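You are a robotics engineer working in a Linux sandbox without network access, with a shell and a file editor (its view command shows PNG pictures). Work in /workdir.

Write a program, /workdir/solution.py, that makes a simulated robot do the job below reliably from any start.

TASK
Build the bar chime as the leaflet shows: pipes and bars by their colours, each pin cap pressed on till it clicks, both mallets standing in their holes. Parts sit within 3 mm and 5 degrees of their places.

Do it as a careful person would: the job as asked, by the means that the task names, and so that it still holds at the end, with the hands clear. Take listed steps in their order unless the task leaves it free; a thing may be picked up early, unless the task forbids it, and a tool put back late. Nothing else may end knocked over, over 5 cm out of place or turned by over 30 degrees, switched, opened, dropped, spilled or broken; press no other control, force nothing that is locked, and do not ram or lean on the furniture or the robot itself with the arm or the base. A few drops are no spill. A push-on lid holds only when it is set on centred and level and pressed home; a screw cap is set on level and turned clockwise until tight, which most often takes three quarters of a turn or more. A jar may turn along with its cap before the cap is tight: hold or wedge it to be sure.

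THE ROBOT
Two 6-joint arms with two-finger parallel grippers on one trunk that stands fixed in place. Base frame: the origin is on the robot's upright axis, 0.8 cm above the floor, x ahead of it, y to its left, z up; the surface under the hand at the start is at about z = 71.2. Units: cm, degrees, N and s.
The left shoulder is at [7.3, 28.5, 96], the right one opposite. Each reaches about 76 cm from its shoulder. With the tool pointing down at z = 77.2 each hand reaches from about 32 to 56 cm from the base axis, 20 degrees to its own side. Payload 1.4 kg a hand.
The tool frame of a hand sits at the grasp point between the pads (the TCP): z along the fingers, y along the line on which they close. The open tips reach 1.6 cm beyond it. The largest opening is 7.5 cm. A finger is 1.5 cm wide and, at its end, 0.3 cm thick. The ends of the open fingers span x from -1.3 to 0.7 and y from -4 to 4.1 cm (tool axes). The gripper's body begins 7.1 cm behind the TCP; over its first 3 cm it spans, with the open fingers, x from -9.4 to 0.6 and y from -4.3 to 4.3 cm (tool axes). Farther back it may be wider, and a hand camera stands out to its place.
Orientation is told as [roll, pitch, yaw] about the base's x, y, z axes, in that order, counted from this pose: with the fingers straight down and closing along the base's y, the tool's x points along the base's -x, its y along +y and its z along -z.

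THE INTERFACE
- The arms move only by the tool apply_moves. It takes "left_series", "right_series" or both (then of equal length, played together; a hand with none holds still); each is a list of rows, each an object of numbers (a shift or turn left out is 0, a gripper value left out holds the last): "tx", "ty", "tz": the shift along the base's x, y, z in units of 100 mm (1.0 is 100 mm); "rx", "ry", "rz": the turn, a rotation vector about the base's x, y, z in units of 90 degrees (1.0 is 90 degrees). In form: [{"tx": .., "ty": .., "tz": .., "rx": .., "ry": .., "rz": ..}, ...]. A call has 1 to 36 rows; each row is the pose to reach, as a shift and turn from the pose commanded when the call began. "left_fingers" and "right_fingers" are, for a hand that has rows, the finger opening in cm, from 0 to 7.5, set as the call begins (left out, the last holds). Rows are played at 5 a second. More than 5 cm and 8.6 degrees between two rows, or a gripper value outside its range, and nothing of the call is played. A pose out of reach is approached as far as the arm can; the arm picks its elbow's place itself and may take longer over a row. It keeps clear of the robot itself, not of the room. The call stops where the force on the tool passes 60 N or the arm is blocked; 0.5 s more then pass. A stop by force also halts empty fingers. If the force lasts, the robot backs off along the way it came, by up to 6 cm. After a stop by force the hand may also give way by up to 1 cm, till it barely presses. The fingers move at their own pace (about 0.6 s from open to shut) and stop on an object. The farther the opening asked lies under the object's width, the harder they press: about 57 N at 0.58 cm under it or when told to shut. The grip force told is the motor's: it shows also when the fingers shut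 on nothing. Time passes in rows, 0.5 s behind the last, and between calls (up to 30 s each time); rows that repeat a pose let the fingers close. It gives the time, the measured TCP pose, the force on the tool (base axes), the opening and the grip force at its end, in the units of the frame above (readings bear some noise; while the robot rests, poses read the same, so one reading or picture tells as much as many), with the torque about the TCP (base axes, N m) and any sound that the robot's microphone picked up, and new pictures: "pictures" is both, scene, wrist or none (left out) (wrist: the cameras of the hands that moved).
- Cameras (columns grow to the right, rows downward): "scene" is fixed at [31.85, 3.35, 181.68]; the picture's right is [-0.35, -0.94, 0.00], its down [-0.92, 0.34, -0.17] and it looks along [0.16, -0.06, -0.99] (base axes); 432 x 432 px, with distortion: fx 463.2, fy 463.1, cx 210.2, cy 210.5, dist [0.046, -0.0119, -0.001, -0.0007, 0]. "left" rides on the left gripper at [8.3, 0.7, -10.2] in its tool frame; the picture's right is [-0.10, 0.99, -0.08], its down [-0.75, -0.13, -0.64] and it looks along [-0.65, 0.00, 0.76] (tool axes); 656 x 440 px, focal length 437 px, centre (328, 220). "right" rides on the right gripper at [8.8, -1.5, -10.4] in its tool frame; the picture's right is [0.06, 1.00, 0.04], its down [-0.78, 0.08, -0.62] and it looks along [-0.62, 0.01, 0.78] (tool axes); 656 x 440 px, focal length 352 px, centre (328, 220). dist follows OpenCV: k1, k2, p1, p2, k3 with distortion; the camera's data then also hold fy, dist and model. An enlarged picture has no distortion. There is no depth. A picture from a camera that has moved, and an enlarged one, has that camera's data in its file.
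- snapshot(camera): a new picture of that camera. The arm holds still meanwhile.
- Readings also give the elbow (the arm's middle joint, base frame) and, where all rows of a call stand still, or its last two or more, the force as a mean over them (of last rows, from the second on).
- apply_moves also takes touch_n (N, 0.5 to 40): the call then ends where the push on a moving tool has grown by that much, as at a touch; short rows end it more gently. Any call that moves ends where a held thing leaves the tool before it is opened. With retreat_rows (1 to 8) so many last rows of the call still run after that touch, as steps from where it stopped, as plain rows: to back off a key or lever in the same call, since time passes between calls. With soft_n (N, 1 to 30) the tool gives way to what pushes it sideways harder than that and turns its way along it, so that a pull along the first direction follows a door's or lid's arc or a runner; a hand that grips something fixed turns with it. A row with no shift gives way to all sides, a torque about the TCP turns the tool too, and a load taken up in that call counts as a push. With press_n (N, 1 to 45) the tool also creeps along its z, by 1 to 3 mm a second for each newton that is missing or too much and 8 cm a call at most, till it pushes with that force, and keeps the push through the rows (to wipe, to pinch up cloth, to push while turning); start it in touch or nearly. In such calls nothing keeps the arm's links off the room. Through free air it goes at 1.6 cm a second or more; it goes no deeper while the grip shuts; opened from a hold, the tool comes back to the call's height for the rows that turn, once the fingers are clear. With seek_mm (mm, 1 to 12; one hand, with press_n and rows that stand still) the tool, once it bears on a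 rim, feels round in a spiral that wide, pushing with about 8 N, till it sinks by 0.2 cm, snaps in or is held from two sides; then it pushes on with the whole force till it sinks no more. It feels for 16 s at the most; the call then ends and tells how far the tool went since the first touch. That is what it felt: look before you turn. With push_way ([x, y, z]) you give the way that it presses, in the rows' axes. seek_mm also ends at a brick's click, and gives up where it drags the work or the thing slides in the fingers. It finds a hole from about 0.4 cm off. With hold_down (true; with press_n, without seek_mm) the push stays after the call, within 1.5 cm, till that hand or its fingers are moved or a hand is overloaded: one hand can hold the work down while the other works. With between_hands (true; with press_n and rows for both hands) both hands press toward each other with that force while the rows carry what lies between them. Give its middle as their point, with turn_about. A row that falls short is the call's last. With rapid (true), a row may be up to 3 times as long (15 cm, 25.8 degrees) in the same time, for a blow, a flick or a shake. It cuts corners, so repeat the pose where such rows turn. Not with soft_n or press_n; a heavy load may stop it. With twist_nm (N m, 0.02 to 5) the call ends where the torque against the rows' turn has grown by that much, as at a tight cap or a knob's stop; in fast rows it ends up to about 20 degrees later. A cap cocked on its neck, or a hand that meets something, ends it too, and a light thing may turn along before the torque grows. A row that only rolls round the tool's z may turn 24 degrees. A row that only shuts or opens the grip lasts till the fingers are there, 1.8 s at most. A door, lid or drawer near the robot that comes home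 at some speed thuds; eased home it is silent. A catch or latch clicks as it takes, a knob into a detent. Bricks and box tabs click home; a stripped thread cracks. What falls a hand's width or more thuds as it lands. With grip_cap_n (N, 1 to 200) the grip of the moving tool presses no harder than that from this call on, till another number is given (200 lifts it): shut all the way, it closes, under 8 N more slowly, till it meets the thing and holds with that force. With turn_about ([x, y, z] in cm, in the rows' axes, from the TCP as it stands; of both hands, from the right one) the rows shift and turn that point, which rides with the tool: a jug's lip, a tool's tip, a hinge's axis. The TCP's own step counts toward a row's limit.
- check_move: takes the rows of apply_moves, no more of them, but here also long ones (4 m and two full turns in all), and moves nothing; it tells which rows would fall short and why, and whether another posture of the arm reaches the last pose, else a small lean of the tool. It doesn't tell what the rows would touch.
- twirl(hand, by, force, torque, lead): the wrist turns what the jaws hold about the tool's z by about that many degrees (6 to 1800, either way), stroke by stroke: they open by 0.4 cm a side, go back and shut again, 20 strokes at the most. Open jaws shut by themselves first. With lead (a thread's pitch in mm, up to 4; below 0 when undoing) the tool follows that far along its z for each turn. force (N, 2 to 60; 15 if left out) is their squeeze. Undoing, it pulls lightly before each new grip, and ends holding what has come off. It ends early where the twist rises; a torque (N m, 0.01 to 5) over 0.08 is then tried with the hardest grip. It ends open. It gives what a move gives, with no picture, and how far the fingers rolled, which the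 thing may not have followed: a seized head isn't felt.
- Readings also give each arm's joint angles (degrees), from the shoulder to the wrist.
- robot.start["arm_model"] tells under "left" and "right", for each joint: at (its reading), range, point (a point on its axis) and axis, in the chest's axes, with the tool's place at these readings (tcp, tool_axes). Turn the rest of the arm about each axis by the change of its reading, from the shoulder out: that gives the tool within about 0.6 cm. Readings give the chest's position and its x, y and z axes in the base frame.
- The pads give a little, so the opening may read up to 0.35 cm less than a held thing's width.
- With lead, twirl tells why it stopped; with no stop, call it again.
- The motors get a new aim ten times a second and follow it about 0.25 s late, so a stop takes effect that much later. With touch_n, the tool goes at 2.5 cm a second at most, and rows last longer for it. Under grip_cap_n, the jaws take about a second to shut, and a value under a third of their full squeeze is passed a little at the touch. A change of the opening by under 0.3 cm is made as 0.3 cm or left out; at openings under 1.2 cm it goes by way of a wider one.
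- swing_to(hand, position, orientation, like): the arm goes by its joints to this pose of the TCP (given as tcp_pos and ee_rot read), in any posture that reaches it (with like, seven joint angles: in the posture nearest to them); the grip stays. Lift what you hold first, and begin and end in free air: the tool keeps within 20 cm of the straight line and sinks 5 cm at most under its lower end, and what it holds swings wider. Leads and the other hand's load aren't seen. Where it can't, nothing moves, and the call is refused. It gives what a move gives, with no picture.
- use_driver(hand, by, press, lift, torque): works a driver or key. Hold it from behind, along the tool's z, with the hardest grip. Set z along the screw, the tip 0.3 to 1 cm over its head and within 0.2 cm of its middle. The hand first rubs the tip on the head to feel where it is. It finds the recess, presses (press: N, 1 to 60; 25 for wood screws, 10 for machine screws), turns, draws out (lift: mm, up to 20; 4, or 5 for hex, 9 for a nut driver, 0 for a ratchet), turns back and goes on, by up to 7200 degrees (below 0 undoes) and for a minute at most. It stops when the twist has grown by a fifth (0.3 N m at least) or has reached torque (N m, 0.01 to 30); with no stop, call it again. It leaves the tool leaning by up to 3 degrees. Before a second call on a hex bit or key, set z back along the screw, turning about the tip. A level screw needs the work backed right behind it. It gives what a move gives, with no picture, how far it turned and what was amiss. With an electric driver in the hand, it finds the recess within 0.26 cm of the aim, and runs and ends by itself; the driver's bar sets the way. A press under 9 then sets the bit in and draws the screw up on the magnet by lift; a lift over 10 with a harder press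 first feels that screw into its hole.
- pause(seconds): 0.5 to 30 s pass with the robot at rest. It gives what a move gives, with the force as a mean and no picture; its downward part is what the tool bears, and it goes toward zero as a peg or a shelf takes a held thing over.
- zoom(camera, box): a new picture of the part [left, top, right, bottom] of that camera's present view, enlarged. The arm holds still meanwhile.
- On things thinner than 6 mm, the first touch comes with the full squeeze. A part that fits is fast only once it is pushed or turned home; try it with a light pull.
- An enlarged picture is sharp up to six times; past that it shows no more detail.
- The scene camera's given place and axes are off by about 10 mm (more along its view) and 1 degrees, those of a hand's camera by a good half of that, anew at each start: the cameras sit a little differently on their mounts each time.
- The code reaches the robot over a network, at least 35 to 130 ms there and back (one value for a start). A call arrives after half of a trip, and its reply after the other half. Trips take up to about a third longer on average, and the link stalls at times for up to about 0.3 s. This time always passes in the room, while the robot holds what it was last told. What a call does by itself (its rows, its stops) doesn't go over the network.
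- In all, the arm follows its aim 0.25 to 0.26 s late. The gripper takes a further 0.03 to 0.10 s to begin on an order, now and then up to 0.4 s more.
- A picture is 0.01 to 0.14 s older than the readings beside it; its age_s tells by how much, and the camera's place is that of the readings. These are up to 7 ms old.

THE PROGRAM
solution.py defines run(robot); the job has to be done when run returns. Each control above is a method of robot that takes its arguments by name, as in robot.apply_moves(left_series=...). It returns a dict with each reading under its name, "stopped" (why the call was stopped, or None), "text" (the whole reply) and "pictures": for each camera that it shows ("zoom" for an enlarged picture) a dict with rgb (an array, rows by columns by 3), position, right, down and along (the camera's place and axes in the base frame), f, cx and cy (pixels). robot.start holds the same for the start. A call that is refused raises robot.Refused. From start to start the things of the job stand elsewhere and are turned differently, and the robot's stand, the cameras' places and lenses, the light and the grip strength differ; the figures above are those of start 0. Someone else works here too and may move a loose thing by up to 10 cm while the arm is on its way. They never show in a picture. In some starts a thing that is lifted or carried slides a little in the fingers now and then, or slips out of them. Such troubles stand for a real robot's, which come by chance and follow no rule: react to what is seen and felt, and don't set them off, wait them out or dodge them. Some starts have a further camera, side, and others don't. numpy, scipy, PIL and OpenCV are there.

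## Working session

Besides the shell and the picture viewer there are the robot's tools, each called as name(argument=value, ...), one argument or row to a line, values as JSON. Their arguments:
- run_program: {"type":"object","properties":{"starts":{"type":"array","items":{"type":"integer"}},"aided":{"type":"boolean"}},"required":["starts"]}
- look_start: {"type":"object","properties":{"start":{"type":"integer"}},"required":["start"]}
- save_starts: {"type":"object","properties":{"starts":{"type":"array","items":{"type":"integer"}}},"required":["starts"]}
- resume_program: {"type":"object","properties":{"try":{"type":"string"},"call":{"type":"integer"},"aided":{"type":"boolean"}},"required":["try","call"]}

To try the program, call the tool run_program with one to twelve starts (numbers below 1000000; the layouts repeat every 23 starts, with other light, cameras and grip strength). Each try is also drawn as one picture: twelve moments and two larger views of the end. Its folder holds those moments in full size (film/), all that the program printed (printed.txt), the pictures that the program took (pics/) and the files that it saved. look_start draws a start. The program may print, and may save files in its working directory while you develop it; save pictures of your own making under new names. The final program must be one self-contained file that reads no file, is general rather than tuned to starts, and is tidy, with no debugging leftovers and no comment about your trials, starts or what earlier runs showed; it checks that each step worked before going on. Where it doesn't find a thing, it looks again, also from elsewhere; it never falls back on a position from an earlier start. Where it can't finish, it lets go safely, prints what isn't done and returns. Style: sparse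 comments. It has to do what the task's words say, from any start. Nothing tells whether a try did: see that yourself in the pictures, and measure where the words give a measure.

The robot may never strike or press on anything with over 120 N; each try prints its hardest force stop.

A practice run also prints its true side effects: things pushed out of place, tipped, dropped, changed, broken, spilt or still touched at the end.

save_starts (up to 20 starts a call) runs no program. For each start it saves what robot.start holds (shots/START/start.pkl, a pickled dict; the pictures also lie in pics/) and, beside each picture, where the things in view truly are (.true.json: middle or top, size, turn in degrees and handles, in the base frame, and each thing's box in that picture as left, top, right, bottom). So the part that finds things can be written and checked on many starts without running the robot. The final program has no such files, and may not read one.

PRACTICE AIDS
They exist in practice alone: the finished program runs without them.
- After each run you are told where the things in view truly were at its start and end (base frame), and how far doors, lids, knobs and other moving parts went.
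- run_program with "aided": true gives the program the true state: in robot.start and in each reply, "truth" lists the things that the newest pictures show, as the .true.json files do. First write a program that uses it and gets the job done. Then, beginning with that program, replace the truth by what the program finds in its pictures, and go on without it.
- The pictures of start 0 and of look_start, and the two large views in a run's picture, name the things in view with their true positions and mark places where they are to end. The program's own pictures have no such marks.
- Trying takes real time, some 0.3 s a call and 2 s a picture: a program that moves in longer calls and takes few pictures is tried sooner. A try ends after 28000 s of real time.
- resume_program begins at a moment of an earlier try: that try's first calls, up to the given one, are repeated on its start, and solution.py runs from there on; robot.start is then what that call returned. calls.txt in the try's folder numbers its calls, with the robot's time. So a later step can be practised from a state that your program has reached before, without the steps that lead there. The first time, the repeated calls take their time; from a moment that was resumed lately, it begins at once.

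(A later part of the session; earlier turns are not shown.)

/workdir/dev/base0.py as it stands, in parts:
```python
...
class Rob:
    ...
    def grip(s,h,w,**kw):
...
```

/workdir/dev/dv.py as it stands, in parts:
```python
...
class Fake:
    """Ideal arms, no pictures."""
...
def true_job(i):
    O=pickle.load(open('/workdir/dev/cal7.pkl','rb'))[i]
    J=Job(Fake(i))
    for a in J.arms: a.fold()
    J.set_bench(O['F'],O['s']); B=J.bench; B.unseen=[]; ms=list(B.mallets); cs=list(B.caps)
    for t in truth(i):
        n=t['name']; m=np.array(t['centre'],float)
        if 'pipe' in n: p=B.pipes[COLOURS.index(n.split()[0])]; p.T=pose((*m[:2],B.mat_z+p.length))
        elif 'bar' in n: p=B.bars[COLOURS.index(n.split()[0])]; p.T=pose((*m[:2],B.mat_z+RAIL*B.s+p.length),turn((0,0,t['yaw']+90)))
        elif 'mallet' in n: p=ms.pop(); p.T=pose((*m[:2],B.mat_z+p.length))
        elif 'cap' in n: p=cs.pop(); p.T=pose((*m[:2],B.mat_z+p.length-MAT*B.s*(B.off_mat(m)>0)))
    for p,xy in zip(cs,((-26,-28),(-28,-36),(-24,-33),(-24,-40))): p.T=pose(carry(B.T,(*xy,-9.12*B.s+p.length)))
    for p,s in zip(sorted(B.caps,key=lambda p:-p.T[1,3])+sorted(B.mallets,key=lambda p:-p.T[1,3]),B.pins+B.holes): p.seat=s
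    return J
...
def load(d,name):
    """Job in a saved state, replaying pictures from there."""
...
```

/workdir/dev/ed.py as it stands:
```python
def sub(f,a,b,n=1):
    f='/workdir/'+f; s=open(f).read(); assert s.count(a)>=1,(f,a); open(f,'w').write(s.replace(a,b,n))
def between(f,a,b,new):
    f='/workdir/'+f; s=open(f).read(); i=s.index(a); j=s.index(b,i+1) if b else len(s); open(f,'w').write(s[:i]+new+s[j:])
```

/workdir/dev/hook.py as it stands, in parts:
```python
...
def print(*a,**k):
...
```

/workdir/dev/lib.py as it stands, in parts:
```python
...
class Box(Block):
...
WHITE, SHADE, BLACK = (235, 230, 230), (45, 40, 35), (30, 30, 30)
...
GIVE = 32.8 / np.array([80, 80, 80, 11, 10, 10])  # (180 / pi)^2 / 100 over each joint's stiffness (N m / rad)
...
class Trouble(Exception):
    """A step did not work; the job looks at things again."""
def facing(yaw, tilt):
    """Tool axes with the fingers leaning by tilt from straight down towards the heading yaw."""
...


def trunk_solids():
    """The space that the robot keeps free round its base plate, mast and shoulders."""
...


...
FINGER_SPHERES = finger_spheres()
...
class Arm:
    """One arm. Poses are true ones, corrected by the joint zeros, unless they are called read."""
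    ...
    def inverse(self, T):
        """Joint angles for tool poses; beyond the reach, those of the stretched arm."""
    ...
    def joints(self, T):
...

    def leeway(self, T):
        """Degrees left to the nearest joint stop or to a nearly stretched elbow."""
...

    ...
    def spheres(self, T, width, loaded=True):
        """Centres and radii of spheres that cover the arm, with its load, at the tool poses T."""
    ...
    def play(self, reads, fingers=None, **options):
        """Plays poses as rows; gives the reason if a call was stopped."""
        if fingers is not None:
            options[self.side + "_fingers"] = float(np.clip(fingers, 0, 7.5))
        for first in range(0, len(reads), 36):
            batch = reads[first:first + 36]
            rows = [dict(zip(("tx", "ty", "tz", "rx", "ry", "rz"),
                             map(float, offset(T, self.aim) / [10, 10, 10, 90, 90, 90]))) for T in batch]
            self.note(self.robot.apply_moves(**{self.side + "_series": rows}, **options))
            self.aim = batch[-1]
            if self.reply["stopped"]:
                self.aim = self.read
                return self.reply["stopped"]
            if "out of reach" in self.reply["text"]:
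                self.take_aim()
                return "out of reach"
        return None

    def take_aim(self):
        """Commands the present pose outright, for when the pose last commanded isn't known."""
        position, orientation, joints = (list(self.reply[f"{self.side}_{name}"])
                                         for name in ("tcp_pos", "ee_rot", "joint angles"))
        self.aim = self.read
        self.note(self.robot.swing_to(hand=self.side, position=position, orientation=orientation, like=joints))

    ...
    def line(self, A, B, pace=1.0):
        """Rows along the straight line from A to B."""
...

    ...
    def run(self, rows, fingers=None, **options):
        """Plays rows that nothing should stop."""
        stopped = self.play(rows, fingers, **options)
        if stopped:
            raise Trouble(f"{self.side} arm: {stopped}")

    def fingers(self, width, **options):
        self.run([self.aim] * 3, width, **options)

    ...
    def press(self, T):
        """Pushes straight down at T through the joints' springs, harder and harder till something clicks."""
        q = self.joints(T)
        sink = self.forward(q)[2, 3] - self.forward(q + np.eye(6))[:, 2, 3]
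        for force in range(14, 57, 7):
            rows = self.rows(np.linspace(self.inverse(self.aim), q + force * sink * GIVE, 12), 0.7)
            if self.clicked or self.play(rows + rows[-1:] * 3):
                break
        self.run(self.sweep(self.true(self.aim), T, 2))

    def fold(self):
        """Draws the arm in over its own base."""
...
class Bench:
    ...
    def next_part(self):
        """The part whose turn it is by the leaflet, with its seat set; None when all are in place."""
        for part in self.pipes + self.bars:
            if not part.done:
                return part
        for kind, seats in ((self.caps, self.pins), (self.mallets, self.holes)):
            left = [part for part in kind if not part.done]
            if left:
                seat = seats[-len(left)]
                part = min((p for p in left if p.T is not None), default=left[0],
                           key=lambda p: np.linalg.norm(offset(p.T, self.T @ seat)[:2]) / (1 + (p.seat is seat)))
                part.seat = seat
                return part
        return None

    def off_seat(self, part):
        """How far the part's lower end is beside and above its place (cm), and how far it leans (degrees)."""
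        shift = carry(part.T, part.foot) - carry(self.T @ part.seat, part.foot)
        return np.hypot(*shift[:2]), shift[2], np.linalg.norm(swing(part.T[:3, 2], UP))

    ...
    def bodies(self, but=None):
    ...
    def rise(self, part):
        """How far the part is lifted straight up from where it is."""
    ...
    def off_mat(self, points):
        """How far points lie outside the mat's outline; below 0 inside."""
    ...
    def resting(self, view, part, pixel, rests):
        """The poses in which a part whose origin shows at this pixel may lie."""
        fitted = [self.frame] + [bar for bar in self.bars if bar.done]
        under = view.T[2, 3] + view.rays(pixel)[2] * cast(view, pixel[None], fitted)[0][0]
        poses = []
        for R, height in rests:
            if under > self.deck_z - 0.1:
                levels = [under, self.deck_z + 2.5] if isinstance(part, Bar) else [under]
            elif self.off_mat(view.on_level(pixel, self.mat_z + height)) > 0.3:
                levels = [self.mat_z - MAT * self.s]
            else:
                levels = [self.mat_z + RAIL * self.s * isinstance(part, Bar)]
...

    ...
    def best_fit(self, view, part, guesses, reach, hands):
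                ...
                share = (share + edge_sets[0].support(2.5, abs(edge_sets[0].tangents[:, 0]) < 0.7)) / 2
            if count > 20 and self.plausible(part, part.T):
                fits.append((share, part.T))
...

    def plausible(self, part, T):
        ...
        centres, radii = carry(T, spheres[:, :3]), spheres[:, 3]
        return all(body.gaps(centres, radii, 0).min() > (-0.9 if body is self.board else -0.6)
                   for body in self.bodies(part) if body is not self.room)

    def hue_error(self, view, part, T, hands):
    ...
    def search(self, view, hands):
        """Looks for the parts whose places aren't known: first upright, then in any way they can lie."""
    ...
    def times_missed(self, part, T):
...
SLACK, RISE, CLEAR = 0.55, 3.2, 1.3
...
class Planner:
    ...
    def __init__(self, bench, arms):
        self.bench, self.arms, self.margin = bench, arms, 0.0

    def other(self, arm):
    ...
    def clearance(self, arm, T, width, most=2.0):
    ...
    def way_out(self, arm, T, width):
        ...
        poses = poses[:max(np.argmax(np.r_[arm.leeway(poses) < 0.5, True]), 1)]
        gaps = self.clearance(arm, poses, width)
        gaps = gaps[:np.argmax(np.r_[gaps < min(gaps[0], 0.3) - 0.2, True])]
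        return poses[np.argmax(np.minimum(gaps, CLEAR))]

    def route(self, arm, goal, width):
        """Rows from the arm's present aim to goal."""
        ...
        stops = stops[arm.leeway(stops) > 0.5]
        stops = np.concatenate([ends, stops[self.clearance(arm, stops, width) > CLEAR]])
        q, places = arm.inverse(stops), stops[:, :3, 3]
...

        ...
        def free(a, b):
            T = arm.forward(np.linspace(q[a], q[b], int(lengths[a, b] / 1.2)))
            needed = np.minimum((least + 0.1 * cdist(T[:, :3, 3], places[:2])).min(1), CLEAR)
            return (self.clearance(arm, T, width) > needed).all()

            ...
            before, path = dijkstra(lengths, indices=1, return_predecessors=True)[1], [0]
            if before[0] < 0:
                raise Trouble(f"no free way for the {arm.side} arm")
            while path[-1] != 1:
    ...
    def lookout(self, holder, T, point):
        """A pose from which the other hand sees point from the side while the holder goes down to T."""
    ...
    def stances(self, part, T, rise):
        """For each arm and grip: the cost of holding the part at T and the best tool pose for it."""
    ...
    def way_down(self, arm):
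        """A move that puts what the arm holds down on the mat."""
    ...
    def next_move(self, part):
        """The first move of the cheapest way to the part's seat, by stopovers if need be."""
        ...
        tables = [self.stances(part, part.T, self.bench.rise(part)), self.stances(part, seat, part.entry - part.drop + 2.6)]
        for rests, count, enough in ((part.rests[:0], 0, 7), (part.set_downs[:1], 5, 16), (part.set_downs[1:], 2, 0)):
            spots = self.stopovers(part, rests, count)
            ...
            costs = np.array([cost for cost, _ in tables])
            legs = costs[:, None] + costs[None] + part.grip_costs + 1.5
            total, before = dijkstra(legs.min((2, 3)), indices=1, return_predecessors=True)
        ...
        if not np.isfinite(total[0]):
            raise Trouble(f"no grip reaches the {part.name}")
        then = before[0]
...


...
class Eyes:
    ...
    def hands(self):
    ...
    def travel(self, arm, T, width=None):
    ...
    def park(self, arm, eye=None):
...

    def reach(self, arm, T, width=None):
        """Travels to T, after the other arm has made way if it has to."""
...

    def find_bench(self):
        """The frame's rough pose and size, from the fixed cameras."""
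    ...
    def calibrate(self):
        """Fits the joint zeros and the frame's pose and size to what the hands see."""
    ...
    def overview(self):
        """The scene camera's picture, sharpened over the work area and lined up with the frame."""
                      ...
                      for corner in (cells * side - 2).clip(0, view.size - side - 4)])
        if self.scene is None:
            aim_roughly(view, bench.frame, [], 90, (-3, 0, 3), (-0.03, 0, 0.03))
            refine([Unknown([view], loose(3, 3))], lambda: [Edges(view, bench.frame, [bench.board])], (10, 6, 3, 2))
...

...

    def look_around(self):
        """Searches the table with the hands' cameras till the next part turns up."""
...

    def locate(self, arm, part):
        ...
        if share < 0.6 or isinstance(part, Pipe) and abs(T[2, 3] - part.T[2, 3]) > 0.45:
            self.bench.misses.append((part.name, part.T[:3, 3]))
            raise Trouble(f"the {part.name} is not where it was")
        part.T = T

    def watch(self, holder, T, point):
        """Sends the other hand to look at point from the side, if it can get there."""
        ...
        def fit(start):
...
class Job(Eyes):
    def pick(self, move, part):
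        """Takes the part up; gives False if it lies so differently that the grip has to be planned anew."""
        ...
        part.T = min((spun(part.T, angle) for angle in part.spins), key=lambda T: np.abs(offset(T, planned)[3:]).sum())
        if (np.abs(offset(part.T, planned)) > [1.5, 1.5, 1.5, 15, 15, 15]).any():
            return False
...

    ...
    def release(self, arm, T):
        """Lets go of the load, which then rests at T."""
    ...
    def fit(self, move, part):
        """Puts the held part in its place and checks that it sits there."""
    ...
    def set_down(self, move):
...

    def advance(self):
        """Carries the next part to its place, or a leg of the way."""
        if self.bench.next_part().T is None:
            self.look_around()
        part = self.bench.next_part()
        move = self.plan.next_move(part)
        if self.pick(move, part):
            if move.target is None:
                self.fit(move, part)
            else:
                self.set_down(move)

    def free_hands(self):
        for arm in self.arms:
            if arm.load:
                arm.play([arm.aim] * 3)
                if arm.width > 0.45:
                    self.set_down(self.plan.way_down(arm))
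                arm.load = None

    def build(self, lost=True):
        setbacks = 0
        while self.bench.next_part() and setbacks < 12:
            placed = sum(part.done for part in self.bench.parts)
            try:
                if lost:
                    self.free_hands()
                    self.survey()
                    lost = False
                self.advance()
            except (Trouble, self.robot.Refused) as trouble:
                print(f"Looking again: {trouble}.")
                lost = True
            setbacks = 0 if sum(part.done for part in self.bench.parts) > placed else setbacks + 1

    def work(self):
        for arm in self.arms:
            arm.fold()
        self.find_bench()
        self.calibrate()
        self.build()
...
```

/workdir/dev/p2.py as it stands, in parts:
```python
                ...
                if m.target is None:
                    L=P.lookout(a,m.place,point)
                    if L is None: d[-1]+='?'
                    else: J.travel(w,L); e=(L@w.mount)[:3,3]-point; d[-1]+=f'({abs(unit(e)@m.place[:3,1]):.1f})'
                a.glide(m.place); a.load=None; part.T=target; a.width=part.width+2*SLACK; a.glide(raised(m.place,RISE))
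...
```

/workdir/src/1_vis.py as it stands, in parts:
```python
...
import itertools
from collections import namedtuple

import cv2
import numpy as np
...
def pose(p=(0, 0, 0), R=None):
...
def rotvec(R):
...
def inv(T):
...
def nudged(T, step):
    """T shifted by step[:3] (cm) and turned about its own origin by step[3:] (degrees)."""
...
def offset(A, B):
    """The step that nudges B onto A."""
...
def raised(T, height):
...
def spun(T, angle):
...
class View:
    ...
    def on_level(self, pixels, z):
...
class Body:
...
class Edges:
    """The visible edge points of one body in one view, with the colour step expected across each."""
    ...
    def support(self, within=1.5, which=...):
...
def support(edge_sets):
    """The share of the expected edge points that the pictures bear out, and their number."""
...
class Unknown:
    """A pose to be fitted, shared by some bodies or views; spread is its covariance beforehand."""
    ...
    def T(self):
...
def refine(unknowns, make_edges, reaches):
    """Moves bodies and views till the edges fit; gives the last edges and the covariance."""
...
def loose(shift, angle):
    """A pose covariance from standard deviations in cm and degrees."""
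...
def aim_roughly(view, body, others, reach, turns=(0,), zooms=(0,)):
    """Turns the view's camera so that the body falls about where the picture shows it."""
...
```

View /workdir/m.png

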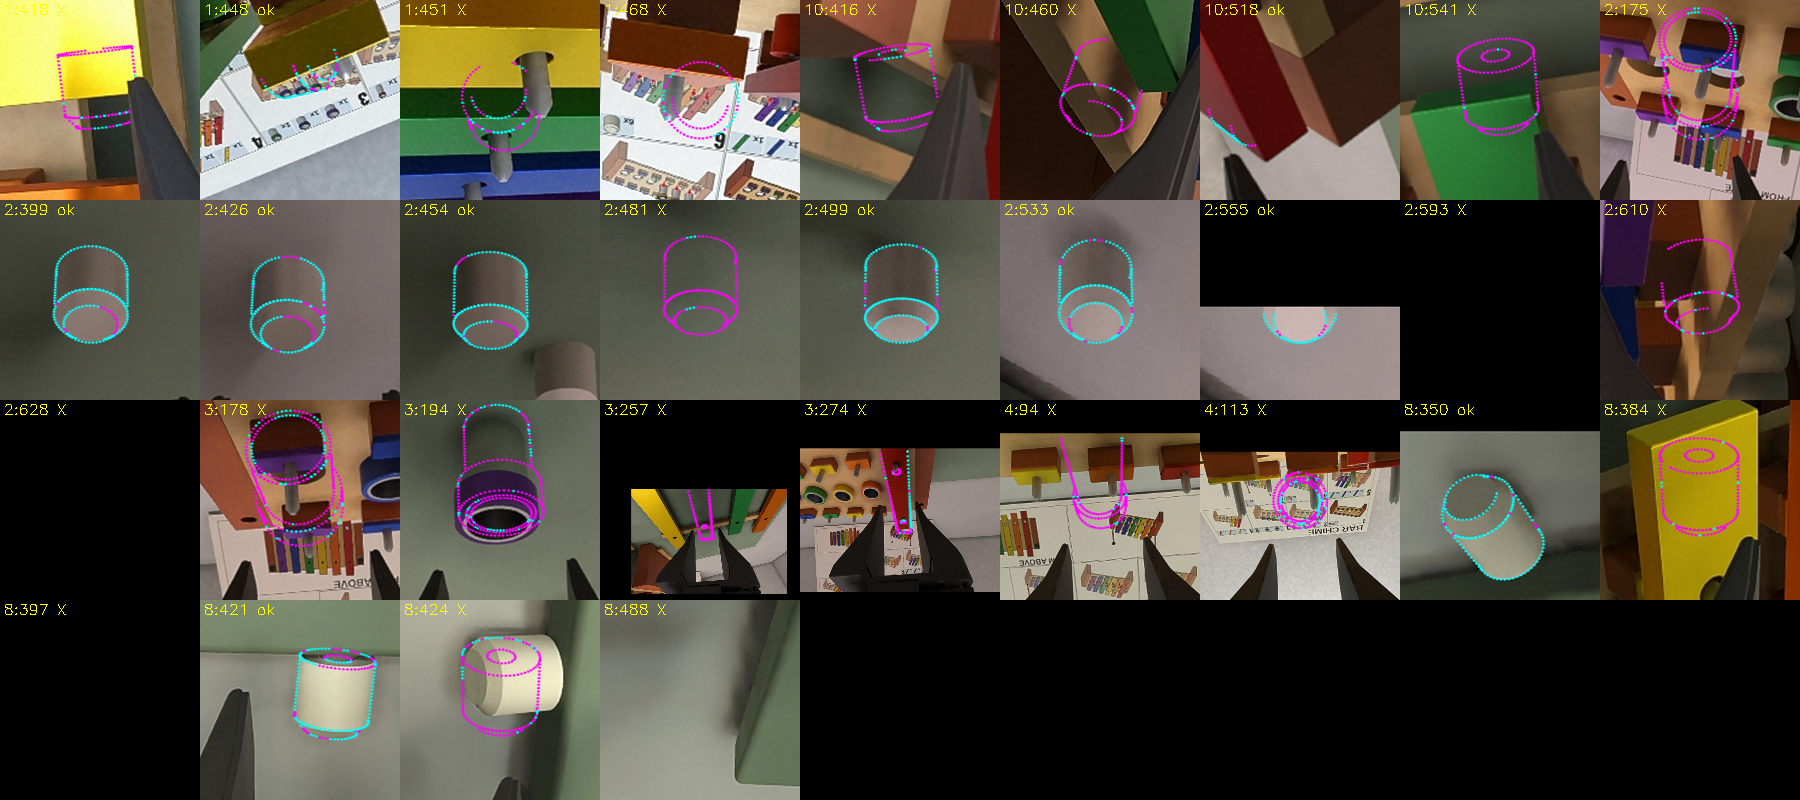

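```bash
cd /workdir/dev && python - <<'EOF'
from ed import *
sub('src/1_vis.py','from collections import namedtuple\n','from collections import namedtuple\nfrom contextlib import suppress\n')
sub('src/4_bench.py','if count > 20 and','if count > 60 and')
# arm
between('src/3_arm.py','''            self.aim = batch[-1]
''','''    def take_aim''','''            self.aim = batch[-1]
            stopped = self.reply["stopped"] or "out of reach" in self.reply["text"] and "out of reach"
            if stopped:
                self.take_aim()
                return stopped
        return None

''')
sub('src/3_arm.py','''        stopped = self.play(rows, fingers, **options)
        if stopped:
''','''        stopped = self.play(rows, fingers, **options)
        if not stopped and np.linalg.norm(offset(self.read, self.aim)[:3]) > 3:
            self.take_aim()
            stopped = "held back"
        if stopped:
''')
sub('src/3_arm.py','''            rows = self.rows(np.linspace(self.inverse(self.aim), q + force * sink * GIVE, 12), 0.7)
''','''            goal = np.clip(q + force * sink * GIVE, self.limits[:, 0] + [1, 1, 25, 1, 1, 1], self.limits[:, 1] - 1)
            rows = self.rows(np.linspace(self.inverse(self.aim), goal, 12), 0.7)
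''')
# bench
sub('src/4_bench.py','''                part = min((p for p in left if p.T is not None), default=left[0],
                           key=lambda p: np.linalg.norm(offset(p.T, self.T @ seat)[:2]) / (1 + (p.seat is seat)))
''','''                part = min((p for p in left if p.T is not None), default=left[0], key=lambda p: (
                    self.times_missed(p, p.T), p.seat is not seat, np.hypot(*offset(p.T, self.T @ seat)[:2])))
''')
sub('src/4_bench.py','''    def off_seat(self''','''    def forget(self):
        """Drops what is known of the loose parts."""
        self.unseen = []
        for part in self.parts:
            if not part.done:
                part.T, part.seat = None, None if part.colour is None else part.seat

    def shift(self, step):
        """Follows a shift of the board with all that is fitted to it."""
        motion = nudged(self.T, step) @ inv(self.T)
        for body in [self, self.frame, self.board] + [part for part in self.parts if part.done]:
            body.T = motion @ body.T

    def at_seat(self, part, point):
        seats = self.pins if isinstance(part, Cap) else self.holes if isinstance(part, Mallet) else [part.seat]
        return any(np.linalg.norm((self.T @ seat)[:3, 3] - point) < 0.6 for seat in seats)

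    def off_seat(self''')
sub('src/4_bench.py','''        poses = []
        for R, height in rests:
            if under''','''        poses = []
        if part.colour is not None and self.at_seat(part, view.on_level(pixel, self.deck_z + part.seat[2, 3])):
            poses.append(self.T @ part.seat)
        for R, height in rests:
            if under''')
sub('src/4_bench.py','''        return all(body.gaps(centres, radii, 0).min() > (-0.9 if body is self.board else -0.6)
                   for body in self.bodies(part) if body is not self.room)
''','''        ignored = [self.room, self.frame] if self.at_seat(part, T[:3, 3]) else [self.room]
        return all(body.gaps(centres, radii, 0).min() > (-0.9 if body is self.board else -0.6)
                   for body in self.bodies(part) if body not in ignored)
''')
# planner
sub('src/5_plan.py','''        self.bench, self.arms, self.margin = bench, arms, 0.0
''','''        self.bench, self.arms, self.margin, self.failed = bench, arms, 0.0, []
''')
sub('src/5_plan.py','''        gaps = self.clearance(arm, poses, width)
        gaps = gaps[:np''','''        gaps = np.maximum(self.clearance(arm, poses, width), -0.5 - self.margin)
        gaps = gaps[:np''')
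sub('src/5_plan.py','def route(self, arm, goal, width):','def route(self, arm, goal, width, clear=CLEAR):')
sub('src/5_plan.py','stops[self.clearance(arm, stops, width) > CLEAR]','stops[self.clearance(arm, stops, width) > clear]')
sub('src/5_plan.py','places[:2])).min(1), CLEAR)','places[:2])).min(1), clear)')
sub('src/5_plan.py','''            if before[0] < 0:
                raise''','''            if before[0] < 0 and clear == CLEAR:
                return self.route(arm, goal, width, CLEAR / 2)
            if before[0] < 0:
                raise''')
sub('src/5_plan.py','''        for rests, count, enough in''','''        grip_costs = np.tile(part.grip_costs + 1.5, (2, 1))
        for move in self.failed[1:]:
            grip_costs[self.arms.index(move.arm)] += 3 * np.maximum(part.grips[:, :3, 2] @ move.grip[:3, 2], 0) ** 30
        for rests, count, enough in''')
sub('src/5_plan.py','costs[None] + part.grip_costs + 1.5','costs[None] + grip_costs')
sub('src/5_plan.py','''            raise Trouble(f"no grip reaches''','''            self.bench.misses.append((part.name, part.T[:3, 3]))
            raise Trouble(f"no grip reaches''')
# eyes
sub('src/6_eyes.py','''    def reach(self, arm, T, width=None):''','''    def park_both(self, eye=None):
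        for arm in self.arms * 2:
            with suppress(Trouble, self.robot.Refused):
                self.park(arm, eye)

    def reach(self, arm, T, width=None):''')
between('src/6_eyes.py','''        if self.scene is None:
            aim_roughly''','''    def look_around''','''        bodies = bench.bodies() + self.hands()
        view.T = view.told if self.scene is None else self.scene
        aim_roughly(view, bench.frame, bodies, 90, (-3, 0, 3), (-0.03, 0, 0.03))
        refine([Unknown([view], loose(3, 3))], lambda: [Edges(view, bench.frame, bodies)], (10, 6, 3, 2))
        edge_sets, _ = refine([Unknown([view], loose(1, 1))],
                              lambda: [Edges(view, body, bodies) for body in (bench.frame, bench.board)], (4, 2, 2))
        if self.scene is None:
            self.scene = view.T
        step = offset(self.scene @ inv(view.T) @ bench.T, bench.T) * [1, 1, 0, 0, 0, 1]
        if support(edge_sets)[0] > 0.5 and np.abs(step / [1, 1, 1, 1, 1, 3]).max() > 0.2:
            bench.shift(step)
        view.T = self.scene
        return view

    def survey(self):
        """Finds all loose parts afresh, from above."""
        self.park_both(np.array(self.robot.start["pictures"]["scene"]["position"]))
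        self.bench.forget()
        self.bench.search(self.overview(), self.hands())

''')
# job
sub('src/7_job.py','> [1.5, 1.5, 1.5, 15, 15, 15]','> [1.5, 1.5, 0.6, 15, 15, 15]')
between('src/7_job.py','    def advance(self):',None,'''    def advance(self):
        """Carries the next part to its place, or a leg of the way."""
        if self.bench.next_part().T is None:
            self.look_around()
        part = self.bench.next_part()
        move = self.plan.next_move(part)
        self.plan.failed.append(move)
        if self.pick(move, part):
            if move.target is None:
                self.fit(move, part)
            else:
                self.set_down(move)
        self.plan.failed.pop()
        return part.done

    def free_hands(self):
        for arm in self.arms:
            if arm.load:
                arm.play([arm.aim] * 3)
                if arm.width > 0.45:
                    self.set_down(self.plan.way_down(arm))
                arm.load = None

    def set_up(self):
        for arm in self.arms:
            arm.fold()
        self.find_bench()
        self.calibrate()

    def place_next(self, look_first):
        """Fits one more part, looking at things afresh whenever a step fails."""
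        self.plan.failed = []
        for _ in range(15):
            try:
                if look_first:
                    self.free_hands()
                    self.survey()
                look_first = False
                if self.advance():
                    return
            except (Trouble, self.robot.Refused) as trouble:
                print(f"Looking again: {trouble}.")
                look_first = True
        raise Trouble(f"the {self.bench.next_part().name} can't be fitted")

    def build(self):
        bench = self.bench
        for kind in (bench.pipes, bench.bars, bench.caps, bench.mallets):
            for k in range(sum(not part.done for part in kind)):
                self.place_next(look_first=k == 0 or bench.next_part().T is None)

    def finish(self):
        """Lets go of whatever is held, on the mat or else on what lies under it, and draws the hands back."""
        with suppress(Trouble, self.robot.Refused):
            self.free_hands()
        for arm in self.arms:
            if arm.load:
                with suppress(Trouble, self.robot.Refused):
                    arm.play(arm.line(arm.T, raised(arm.T, self.bench.mat_z - arm.T[2, 3])), touch_n=8)
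                    self.release(arm, arm.T @ arm.hold)
        if self.plan:
            self.park_both()


def run(robot):
    job = Job(robot)
    try:
        try:
            job.set_up()
        except (Trouble, robot.Refused) as trouble:
            print(f"Looking again: {trouble}.")
            job.finish()
            job.set_up()
        job.build()
    except (Trouble, robot.Refused) as trouble:
        print(f"Stopped: {trouble}.")
    job.finish()
    left = [part.name for part in job.bench.parts if not part.done] if job.bench else ["all parts"]
    print("Not in place: " + ", ".join(left) + "." if left else "The bar chime is built.")
''')
sub('dev/p2.py','''                    L=P.lookout(a,m.place,point)
                    if L is None: d[-1]+='?'
                    else: J.travel(w,L); e=(L@w.mount)''','''                    J.watch(a,m.place,point)
                    if not J.watching: d[-1]+='?'
                    else: e=(w.T@w.mount)''')
EOF
cat ../src/*.py > lib.py
python -c "
import pickle;print(pickle.load(open('/workdir/shots/0/start.pkl','rb'))['arm_model']['left']['range'])"
(python p2.py "range(6)" > /tmp/a.txt 2>&1 & python p2.py "range(6,12)" > /tmp/b.txt 2>&1; wait); cat /tmp/a.txt /tmp/b.txt | sed 's/(0\.[789])//g; s/(1.0)//g'
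```

```text
[[-148.0, 173.0], [-88.0, 118.0], [0.0, 0.0], [2.0, 175.0], [-88.0, 88.0], [2.0, 178.0], [-118.0, 118.0]]
0 r52 l39 r45 r39 r39 r32 | l10s-2 l18s-2 l25s-2 l39s2 r32s-2 r32s-2 | r32 r25 r45b r45b l32 l18 | r50(0.6) l70 1505 18
1 l45 r52 r52 l39 r39 r32 | l18s-2 l18s-2 l18s-2 l25s-2 r39s2 r32s-2 | l25 r25 no grip reaches the pin cap no grip reaches the pin cap l10 l10b | r50 l60(0.5) 1428 18
2 r0>l32 l45 r45 r39 r32 r32 | l25s-2 l25s-2 l32s-2 l32s-2 r32s-2 r25s-2 | l25 r25 no grip reaches the pin cap r0b>r25 l18 l18 | r50 l60(0.4) 1564 17
3 l52 l52 l25 l25 r52 l32 | l10s-2 l18s-2 l18s-2 l18s-2 l25s-2 l39s2 | l18 l32 l39 r32 l18 l0 | r60 l50(0.5) 1595 15
4 l52 l32 r45 l39 r39 r32 | l10s-2 l10s-2 l18s-2 l18s-2 l32s-2 r32s-2 | r32 r32 r32b r32b r39 l0 | r50(0.6) l60(0.5) 1543 12
5 r60 r52 r45 r45 r39 r32 | l10s-2 l18s-2 l25s-2 l32s-2 l39s-2 r32s-2 | r32 r25 no grip reaches the pin cap no grip reaches the pin cap l25 l18 | r60(0.5) r90 1371 18
6 l10 l45 l18 l39 r60 l25 | l-12s3.5b>l0s-3.5b l10s-2 no grip reaches the yellow bar l0s3.5b l0s-2(0.6) l10s-2(0.6) | l0 l32 no grip reaches the pin cap no grip reaches the pin cap l0 l0 | l60 l40(0.4) 1468 19
7 l39 l25 l-12 l25 l18 l18 | l10s2 l10s2 l10s-2 l10s-2 l10s2b l10s-2 | l0 l10 no grip reaches the pin cap no grip reaches the pin cap l0 l0 | l50 l40 1414 16
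8 l39 r52 l39 r39 l32 r32 | l18s-2 l18s-2 l18s-2 l25s-2 r32s-2 r32s-2 | l32 r25 no grip reaches the pin cap no grip reaches the pin cap l10 l0 | r50(0.6) l60(0.6) 1557 15
9 l45 l45 r52 l39 l25 l25 | l10s-2 l10s-2 l10s-2 l18s-2 r39s-2 l25s-2 | l18 l32 r32b r32 l0 l0 | r50 l50(0.6) 1613 15
10 l32 l45 l39 r45 l25 l25 | l10s-2 l10s-2 l10s-2 l18s-2 l18s-2 r32s-2 | l0 l32 no grip reaches the pin cap no grip reaches the pin cap l10 l0 | r50 l50(0.4) 1508 18
11 l39 l60 r52 l25 l45 r45 | l10s2 no grip reaches the orange bar l10s2 l0s3.5b>l0s-3.5b r39s-2 l32s-2 | l39 r39 r39 r39 l25 l10 | r60(0.6) l50 1650 17
```

```bash
cd /workdir/dev && cat > p3.py <<'EOF'
from dv import *
Arm.play=fake_play
for i in range(12):
    J=true_job(i); B=J.bench; P=J.plan; out=[]
    for part in B.parts:
        c0,_=P.stances(part,part.T,B.rise(part)); c1,_=P.stances(part,raised(B.T@part.seat,part.drop),part.entry-part.drop+2.6)
        if min(c0.min(),99)>6 or min(c1.min(),99)>6:
            t=B.trunk; B.trunk=B.plate; c2,_=P.stances(part,part.T,B.rise(part)); B.trunk=t
            out.append(f"{part.name} at {part.T[:3,3].round(1)} pick {c0.min(1).round(1)} (plate only {c2.min(1).round(1)}) place {c1.min(1).round(1)} offmat {B.off_mat(part.T[:3,3]):.1f}")
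        part.T=B.T@part.seat; part.done=True
    print(i,B.T[:3,3].round(1),rotvec(B.T)[2].round(),*out,sep='\n   ' if out else ' ')
EOF
python p3.py
```

```text
0
   [55.7  6.6 79.4]
   14.0
   pin cap at [ 40.2 -31.2  71.1] pick [ inf 14.7] (plate only [ inf 14.7]) place [0.3 0.4] offmat 0.5
   pin cap at [ 41.8 -38.   71.1] pick [ inf 14.8] (plate only [ inf 14.8]) place [0.5 0.3] offmat 0.5
1
   [55.3  8.3 80.6]
   0.0
   pin cap at [ 31.3 -24.7  72.1] pick [inf inf] (plate only [inf inf]) place [0.2 0.4] offmat -0.1
   pin cap at [ 31.3 -31.7  72.1] pick [inf inf] (plate only [inf inf]) place [0.3 0.2] offmat -0.1
   pin cap at [30.4 -4.1 72.1] pick [13.3 11.7] (plate only [2.3 2.2]) place [0.1 0.6] offmat 0.8
2
   [57.5  3.3 81.2]
   -8.0
   pin cap at [ 29.3 -26.2  73. ] pick [inf inf] (plate only [11.5  8.5]) place [0.4 0.4] offmat 0.7
   pin cap at [ 28.3 -33.1  73. ] pick [inf 9.9] (plate only [inf 3.5]) place [0.5 0.3] offmat 0.7
3 [56.1 14.6 80. ] 4.0
4 [53.9  9.2 80. ] 15.0
5
   [55.2  6.9 81.6]
   12.0
   pin cap at [ 38.5 -30.3  72.9] pick [inf inf] (plate only [inf inf]) place [0.2 0.3] offmat -0.6
   pin cap at [ 40.  -37.2  72.9] pick [inf inf] (plate only [inf inf]) place [0.4 0.3] offmat -0.6
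6
   [46.  30.  81.9]
   35.0
   yellow bar at [25.5 38.2 75.2] pick [inf inf] (plate only [7.1 inf]) place [0.2 inf] offmat -11.9
   pin cap at [ 45.6 -10.8  73.5] pick [inf inf] (plate only [inf inf]) place [0.  0.7] offmat 0.2
   pin cap at [ 49.7 -16.5  73.5] pick [inf inf] (plate only [inf inf]) place [0.1 0.6] offmat 0.2
7
   [51.8 27.3 81. ]
   10.0
   pin cap at [33.8 -9.4 72.4] pick [inf inf] (plate only [inf inf]) place [0.  0.6] offmat -0.2
   pin cap at [ 35.  -16.3  72.4] pick [inf inf] (plate only [inf inf]) place [0.1 0.5] offmat -0.2
8
   [55.6  8.1 80.3]
   5.0
   pin cap at [ 34.9 -27.   71.7] pick [inf inf] (plate only [inf inf]) place [0.2 0.3] offmat -0.4
   pin cap at [ 35.5 -34.   71.7] pick [inf inf] (plate only [inf inf]) place [0.3 0.2] offmat -0.4
9 [52.8 15.  80. ] 8.0
10
   [52.7 13.9 80.9]
   5.0
   pin cap at [ 31.6 -21.1  72.4] pick [inf inf] (plate only [inf inf]) place [0.1 0.4] offmat -0.0
   pin cap at [ 32.2 -28.   72.4] pick [inf inf] (plate only [inf inf]) place [0.3 0.3] offmat -0.0
11 [50.9 17.2 79.6] 30.0
```

```bash
cd /workdir && cat dev/m4.py; ls runs/024_start9; cut -c1-260 runs/024_start9/log.txt | head -40; python - <<'EOF'
import pickle
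L=pickle.load(open('/workdir/runs/024_start9/rec.pkl','rb'))
print(len(L)); 
for l in L[-2:]: print(l[0],list(l[2].keys()),l[2]['text'][:900])
EOF
```

```text
def main(robot):
    J=Job(robot); rng=np.random.default_rng(0); D=[]; plate=Body([Box(3,0,24,82,83.5,90,BLACK)],pose())
    for b in J.arms: b.fold(); b.run(b.sweep(b.T,b.forward([-20,*FOLDED])))
    for i,a in enumerate(J.arms):
      n=0
      while n<170:
        y=rng.uniform(-15,50)*a.sign; T=pose((rng.uniform(14,30),y,rng.uniform(72,86)),facing(rng.uniform(-130,130),rng.uniform(-30,60)))
        if rng.random()<.3: T=nudged(T,np.r_[0,0,0,rng.normal(size=3)*20])
        P=np.array([pose((d,0,0))@T for d in np.arange(12,-.1,-.5)]); g=plate.gaps(*a.spheres(P,7.5),20).min(-1)
        if a.leeway(P).min()<2 or g[0]<6 or g[-1]>2: continue
        W=a.forward(np.linspace(a.inverse(a.aim),a.inverse(raised(P[0],14)),6)[1:])
        rows=[dict(zip(("tx","ty","tz","rx","ry","rz"),map(float,offset(X,a.aim)/[10,10,10,90,90,90]))) for X in [*W,*P]]
        try: t=robot.check_move(**{a.side+'_series':rows})['text']
        except robot.Refused as e: t='REF '+str(e)
        D.append((i,np.array([*W,*P]),t)); n+=1
    _pk.dump(D,open('D.pkl','wb'))
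D.pkl
calls.txt
film
film.png
log.txt
pics
printed.txt
rec.pkl
solution.py
calls 345 real 65 cpu 5 MB 106
345
check_move ['stopped', 'text', 'right hand would fall short', 'pictures'] right hand would fall short: row 3, 4, 5 (row 3: joint 4 at its end (1 is at the shoulder); short by 0.9 cm and 1.0 degrees; another posture of the arm reaches the last pose)
check_move ['stopped', 'text', 'right hand would fall short', 'pictures'] right hand would fall short: row 25, 26, 27, 28, 29, 30 (row 25: the arm would meet the robot's body; short by 0.6 cm and 0.0 degrees; no clear posture reaches the last pose from here)
```

```bash
cd /workdir/dev && cat > w3.py <<'EOF'
from dv import *
D=pickle.load(open('../runs/024_start9/D.pkl','rb')); J=Job(Fake(9)); plate=Body([Box(3,0,24,82,83.5,90,BLACK)],pose()); tr=Body(trunk_solids(),pose())
nf=2*len(FINGER_SPHERES); G=dict(fing=slice(0,nf),palm=slice(nf,nf+9),body=slice(nf+9,nf+11),cam=slice(nf+11,nf+15),fore=slice(nf+15,nf+21),motor=slice(nf+21,nf+22))
rows=[]
for i,P,t in D:
    a=J.arms[i]; m=re.search(r"\(row (\d+): the arm would meet the robot's body; short by (\S+) cm",t)
    if m and int(m[1])>7: k=int(m[1])-1; T=pose((float(m[2]),0,0))@P[k]; hit=1
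    elif 'short' not in t: T=P[-1]; hit=0
    else: continue
    c,r=a.spheres(T,7.5); g=tr.gaps(c,r,20); n=min(G,key=lambda n:g[G[n]].min()); j=g.argmin()
    rows.append((hit,n,g.min(),c[j]))
for hit in (1,0):
  for n in G:
    R=sorted([r for r in rows if r[1]==n and r[0]==hit],key=lambda r:r[2])
    if R: print(hit,n,len(R),np.percentile([r[2] for r in R],[0,10,25,50,75,90,100]),[tuple(r[3].round().astype(int).tolist()) for r in R[:3]+R[-2:]])
print(len(rows),len(D)); import collections
print(collections.Counter(re.sub(r'[\d.,]+','',t)[-150:].split('(')[-1][:60] for *_,t in D).most_common(8))
EOF
python w3.py
```

```text
1 fing 94 [-3.62 -2.59 -2.09 -1.39 -1.12 -0.91 -0.22] [(15, 41, 77), (15, 7, 90), (16, 11, 89), (19, -18, 79), (19, 5, 83)]
1 palm 21 [-2.96 -2.75 -1.79 -1.1  -0.94 -0.73 -0.35] [(17, -30, 92), (18, -2, 92), (18, 11, 91), (20, 24, 88), (20, -20, 84)]
1 body 11 [-4.08 -2.74 -2.56 -1.62 -1.46 -1.14 -0.12] [(18, 6, 91), (20, -5, 92), (20, 42, 91), (21, 14, 92), (21, 6, 95)]
1 cam 95 [-7.06 -4.45 -2.05 -0.63 -0.06  0.1   0.39] [(13, -3, 87), (12, 18, 87), (13, -38, 87), (20, 7, 83), (20, 4, 84)]
1 fore 2 [-1.52 -1.51 -1.49 -1.46 -1.43 -1.41 -1.4 ] [(19, -27, 95), (21, -14, 93), (19, -27, 95), (21, -14, 93)]
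0 fing 9 [-3.71 -2.98 -1.96 -1.72 -1.   -0.96 -0.94] [(15, -39, 89), (16, 40, 89), (17, 23, 89), (17, -42, 83), (18, -29, 83)]
0 palm 4 [-2.33 -2.26 -2.17 -2.09 -1.73 -1.1  -0.68] [(17, 43, 92), (18, -1, 92), (18, -1, 91), (18, -1, 91), (19, 24, 93)]
0 body 4 [-3.11 -3.03 -2.9  -2.68 -2.22 -1.66 -1.29] [(19, 2, 93), (19, 41, 88), (20, 19, 87), (20, 19, 87), (21, -9, 89)]
0 cam 62 [-7.82 -5.72 -3.96 -3.08 -1.88 -1.21 -0.85] [(12, -18, 86), (13, 7, 86), (13, 16, 85), (19, -21, 86), (19, -32, 88)]
0 fore 7 [-5.63 -3.89 -2.38 -1.84 -1.51 -1.34 -1.33] [(16, 22, 91), (20, 6, 92), (20, 27, 93), (20, -1, 95), (20, 10, 95)]
309 340
[("row : the arm would meet the robot's body; short by  cm and ", 99), ('every row is in reach', 86), ('body; short by  cm and  degrees; no clear posture reaches th', 55), (' body; short by  cm and  degrees; no clear posture reaches t', 45), ('s body; short by  cm and  degrees; no clear posture reaches ', 22), (' is at the shoulder); short by  cm and  degrees; another pos', 12), (' is at the shoulder); short by  cm and  degrees; no clear po', 12), ('lder); short by  cm and  degrees; no clear posture reaches t', 3)]
```

```bash
cd /workdir/dev && python - <<'EOF'
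from ed import *
sub('dev/dv.py',"((-26,-28),(-28,-36),(-24,-33),(-24,-40))","((-27,-28),(-28,-36),(-26.5,-33),(-26.5,-40))")
EOF
cat > p4.py <<'EOF'
from dv import *
Arm.play=fake_play
nf=2*len(FINGER_SPHERES); G=dict(fing=slice(0,nf),palm=slice(nf,nf+9),body=slice(nf+9,nf+11),cam=slice(nf+11,nf+15),fore=slice(nf+15,nf+21),motor=slice(nf+21,nf+22))
for i,k in ((6,2),(11,1)):
    J=true_job(i); B=J.bench; p=B.bars[k]; a=J.arms[0]; print(i,[b.T[:2,3].round() for b in B.bars])
    for tilt in (-40,-25,-12,0,10,18):
      out=[]
      for sh in (0,2,3.5,5):
        T=min((spun(p.T,s) for s in (0,180)),key=lambda T:-T[0,0])@pose((sh,0,0),facing(0,tilt))@pose((0,0,-1.35)); c,r=a.spheres(T,3.6); g=B.trunk.gaps(c,r,20); n=min(G,key=lambda n:g[G[n]].min())
        o=np.array([b.gaps(c,r,2).min() for b in B.bodies(p) if b is not B.plate])
        out.append(f'lee {a.leeway(T):.0f} {n} {g.min():.1f} oth {o.min():.1f}#{o.argmin()}')
      print(tilt,*out,a.joints(T).round(),sep=' | ')
EOF
python p4.py
```

```text
6 [array([22., 43.]), array([16., 52.]), array([26., 38.]), array([19., 48.]), array([36., 19.]), array([30., 19.])]
-40 | lee 20 fing 6.1 oth -2.7#0 | lee 16 fing 7.8 oth -2.8#0 | lee 13 fing 9.0 oth -2.8#0 | lee 10 fing 10.3 oth -2.9#0 | [-28.  64.  77.  78.  87.   4.]
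-25 | lee 27 cam 3.4 oth -2.6#0 | lee 25 cam 5.0 oth -2.7#0 | lee 24 cam 6.3 oth -2.8#0 | lee 22 cam 7.5 oth -2.9#0 | [-27.  49.  96.  59.  88.   5.]
-12 | lee 32 cam 0.8 oth -1.1#0 | lee 30 cam 2.4 oth -1.2#0 | lee 29 cam 3.7 oth -1.3#0 | lee 27 cam 5.0 oth -1.3#0 | [-27.  37. 112.  43.  89.   6.]
0 | lee 36 cam -1.4 oth -0.8#0 | lee 34 cam 0.3 oth -0.8#0 | lee 33 cam 1.5 oth -0.8#0 | lee 32 cam 2.8 oth -0.8#0 | [-26.  26. 126.  27.  90.   7.]
10 | lee 26 cam -3.0 oth 0.3#0 | lee 31 cam -1.3 oth -0.3#0 | lee 35 cam -0.1 oth -0.4#0 | lee 36 cam 1.2 oth -0.5#0 | [-25.  19. 137.  14.  91.   8.]
18 | lee 18 cam -4.1 oth 0.9#1 | lee 23 cam -2.4 oth 0.1#0 | lee 26 cam -1.2 oth -0.4#0 | lee 29 cam 0.1 oth -0.4#0 | [-24.  14. 146.   2.  93.   8.]
11 [array([27., 33.]), array([22., 42.]), array([30., 28.]), array([25., 37.]), array([38., 11.]), array([36.,  6.])]
-40 | lee 23 fing 2.5 oth 0.4#1 | lee 21 fing 4.3 oth 0.1#1 | lee 18 fing 5.8 oth -0.2#1 | lee 14 fing 7.2 oth 0.2#1 | [-34.  65.  81.  74.  92.  -2.]
-25 | lee 28 cam 0.1 oth 0.8#1 | lee 27 cam 1.8 oth 0.5#1 | lee 25 cam 3.1 oth -0.1#1 | lee 23 cam 4.4 oth 0.2#1 | [-34.  50. 100.  54.  91.  -3.]
-12 | lee 33 cam -2.5 oth 0.9#1 | lee 31 cam -0.8 oth 0.8#1 | lee 30 cam 0.5 oth 0.0#1 | lee 29 cam 1.8 oth 0.2#1 | [-35.  38. 116.  38.  91.  -3.]
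0 | lee 33 cam -4.7 oth 1.0#1 | lee 36 cam -3.0 oth 1.0#1 | lee 35 cam -1.7 oth 0.1#1 | lee 33 cam -0.4 oth 0.1#1 | [-35.  28. 130.  22.  90.  -4.]
10 | lee 22 cam -6.3 oth 0.9#1 | lee 27 cam -4.6 oth 0.9#1 | lee 30 cam -3.3 oth 0.1#1 | lee 34 cam -2.1 oth 0.0#1 | [-35.  21. 141.   7.  89.  -4.]
18 | lee 14 cam -7.5 oth 0.8#1 | lee 18 cam -5.8 oth 0.8#1 | lee 22 cam -4.5 oth 0.2#1 | lee 25 cam -3.2 oth -0.1#1 | [-36.  17. 150.  -5.  88.  -5.]
```

```bash
cd /workdir && ls runs/007_start6/film | head -3; python - <<'EOF'
import cv2,glob,numpy as np
im=cv2.imread('/workdir/runs/007_start6/film.png'); print(im.shape)
h=im.shape[0]; cv2.imwrite('/workdir/m.png',im[int(h*.55):])
EOF
```

```text
00_0s.png
01_4s.png
02_10s.png
(1000, 1280, 3)
```

View /workdir/m.png

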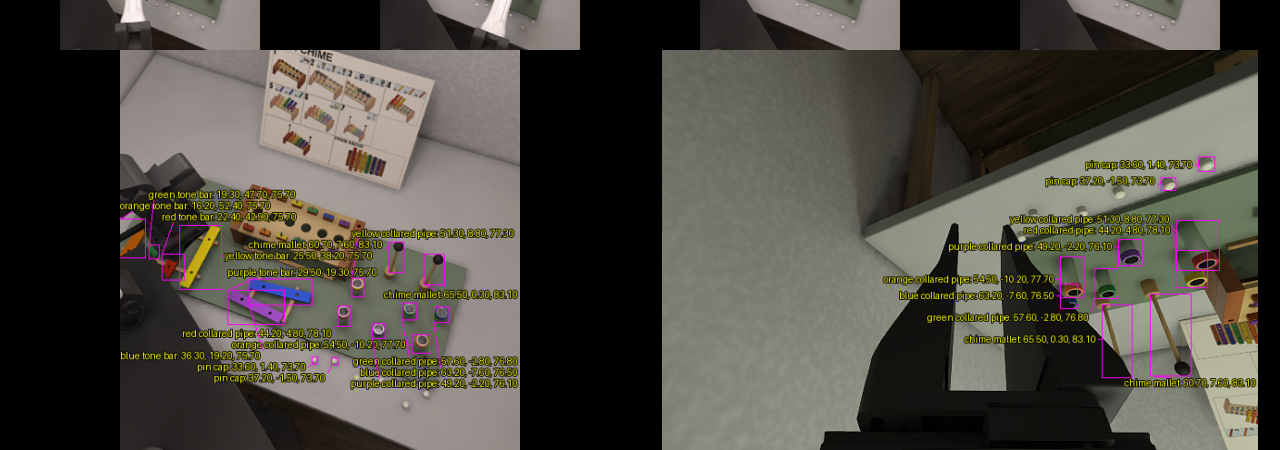

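```bash
cd /workdir/dev && cat > w4.py <<'EOF'
from dv import *
D=pickle.load(open('../runs/024_start9/D.pkl','rb')); J=Job(Fake(9)); tr=Body(trunk_solids(),pose())
nf=2*len(FINGER_SPHERES); G=dict(fing=slice(0,nf),palm=slice(nf,nf+9),body=slice(nf+9,nf+11),fore=slice(nf+15,nf+21),motor=slice(nf+21,nf+22))
rows=[]
for i,P,t in D:
    a=J.arms[i]; m=re.search(r"\(row (\d+): the arm would meet the robot's body; short by (\S+) cm",t)
    if m and int(m[1])>7: k=int(m[1])-1; T=pose((float(m[2]),0,0))@P[k]; hit=1
    elif 'short' not in t: T=P[-1]; hit=0
    else: continue
    c,r=a.spheres(T,7.5); g=tr.gaps(c,r,20); n=min(G,key=lambda n:g[G[n]].min())
    rows.append((hit,n,g[G[n]].min(),c[nf+14],i,T))
for hit in (1,0):
  for n in G:
    R=sorted([r for r in rows if r[1]==n and r[0]==hit],key=lambda r:r[2])
    if R: print(hit,n,len(R),np.percentile([r[2] for r in R],[0,10,25,50,75,90,100]))
print('hits with all else clear: camera at'); print([(r[4],*r[3].round(1).tolist()) for r in rows if r[0] and r[2]>0.3])
print('no hits, camera inside'); print([(r[4],*r[3].round().astype(int).tolist()) for r in rows if not r[0] and r[3][0]<17.5 and abs(r[3][1])<41])
EOF
python w4.py
```

```text
1 fing 124 [-3.77 -2.61 -1.95 -1.36 -1.06 -0.29  4.14]
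1 palm 46 [-3.75 -2.73 -1.31 -0.96  1.93  5.47  7.4 ]
1 body 37 [-4.08 -2.33 -1.14  2.16  4.35  4.89  6.43]
1 fore 16 [-1.52 -0.66  1.8   3.16  4.62  5.67  6.17]
0 fing 29 [-3.71 -2.82 -1.72 -0.94  0.64  2.4   5.73]
0 palm 42 [-2.58 -2.02 -0.67  0.92  2.96  4.21  6.49]
0 body 8 [-3.11 -2.92 -2.83 -2.1  -0.86  1.17  2.94]
0 fore 7 [-5.63 -3.89 -2.38 -1.84 -1.51 -1.34 -1.33]
hits with all else clear: camera at
[(0, 18.6, 21.6, 81.0), (0, 19.6, 43.6, 77.8), (0, 17.7, 21.7, 84.4), (0, 19.9, -0.8, 85.0), (0, 19.9, 43.5, 79.1), (0, 19.4, 34.6, 83.5), (0, 19.7, -1.4, 83.2), (0, 19.4, 36.5, 83.4), (0, 18.1, 39.2, 84.8), (0, 19.7, 31.5, 82.5), (0, 19.1, 37.0, 80.9), (0, 20.0, 7.2, 83.1), (0, 19.5, 33.4, 79.5), (0, 19.7, 19.9, 83.1), (0, 19.8, -6.3, 81.7), (0, 19.4, 24.8, 82.9), (0, 20.0, -5.4, 83.1), (0, 19.7, 19.3, 84.6), (0, 19.7, 9.8, 80.4), (0, 19.2, -5.2, 80.1), (0, 19.6, -2.5, 80.1), (0, 19.4, 19.5, 77.4), (0, 18.9, -5.8, 82.5), (0, 19.7, 1.1, 77.9), (0, 20.1, 3.8, 83.5), (0, 19.5, -11.0, 79.8), (0, 19.8, 39.6, 80.5), (0, 18.9, 43.4, 81.9), (0, 19.6, 9.4, 79.0), (0, 17.9, 14.5, 84.6), (0, 19.6, -6.4, 82.8), (0, 19.5, 31.1, 80.4), (0, 19.5, 43.0, 78.7), (0, 17.6, 22.6, 84.5), (0, 19.8, 11.7, 81.9), (0, 17.5, 38.2, 84.7), (1, 19.0, -37.4, 81.6), (1, 19.8, 10.4, 79.9), (1, 19.2, -27.7, 82.6), (1, 19.6, -18.1, 84.0), (1, 19.8, -41.6, 79.6), (1, 19.6, -3.8, 83.8), (1, 19.8, -16.2, 85.0), (1, 15.3, -29.2, 92.5), (1, 19.5, -16.7, 82.7), (1, 19.2, 0.9, 77.5), (1, 18.3, -38.6, 83.9), (1, 17.6, -23.7, 84.5), (1, 19.8, -10.1, 80.4), (1, 19.0, -42.9, 81.3), (1, 19.6, -26.6, 82.7), (1, 18.0, -12.9, 85.8), (1, 18.8, -26.1, 81.6), (1, 19.6, -33.7, 80.8), (1, 19.5, -30.2, 84.8), (1, 19.1, -40.5, 79.5), (1, 19.7, 0.0, 78.5), (1, 19.5, -32.1, 82.7), (1, 19.8, -6.6, 83.7), (1, 19.3, 10.6, 82.3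), (1, 19.6, -0.6, 84.4), (1, 19.0, -13.2, 83.8)]
no hits, camera inside
[(0, 13, 7, 86), (0, 16, -4, 88), (0, 15, 29, 91), (0, 14, 3, 90), (0, 12, 19, 89), (0, 12, 13, 88), (0, 12, 37, 91), (0, 14, 15, 88), (0, 16, 33, 93), (0, 13, 22, 91), (0, 17, 25, 90), (0, 17, 4, 87), (0, 15, 9, 75), (0, 14, 15, 93), (0, 15, 32, 91), (0, 16, -1, 86), (0, 17, 25, 89), (0, 14, 29, 86), (0, 13, 16, 85), (0, 14, 18, 87), (0, 16, -4, 86), (0, 14, 29, 90), (0, 14, 16, 91), (0, 16, 28, 86), (0, 16, 38, 91), (0, 16, 1, 91), (1, 16, -33, 87), (1, 15, -12, 91), (1, 16, -1, 87), (1, 14, -38, 89), (1, 17, -37, 92), (1, 15, -37, 91), (1, 12, -18, 86), (1, 16, -1, 86), (1, 16, -2, 88), (1, 16, -26, 92), (1, 13, -40, 88), (1, 14, -27, 89), (1, 13, -33, 88), (1, 15, -20, 89), (1, 16, -25, 86), (1, 17, -38, 90), (1, 13, -11, 87)]
```

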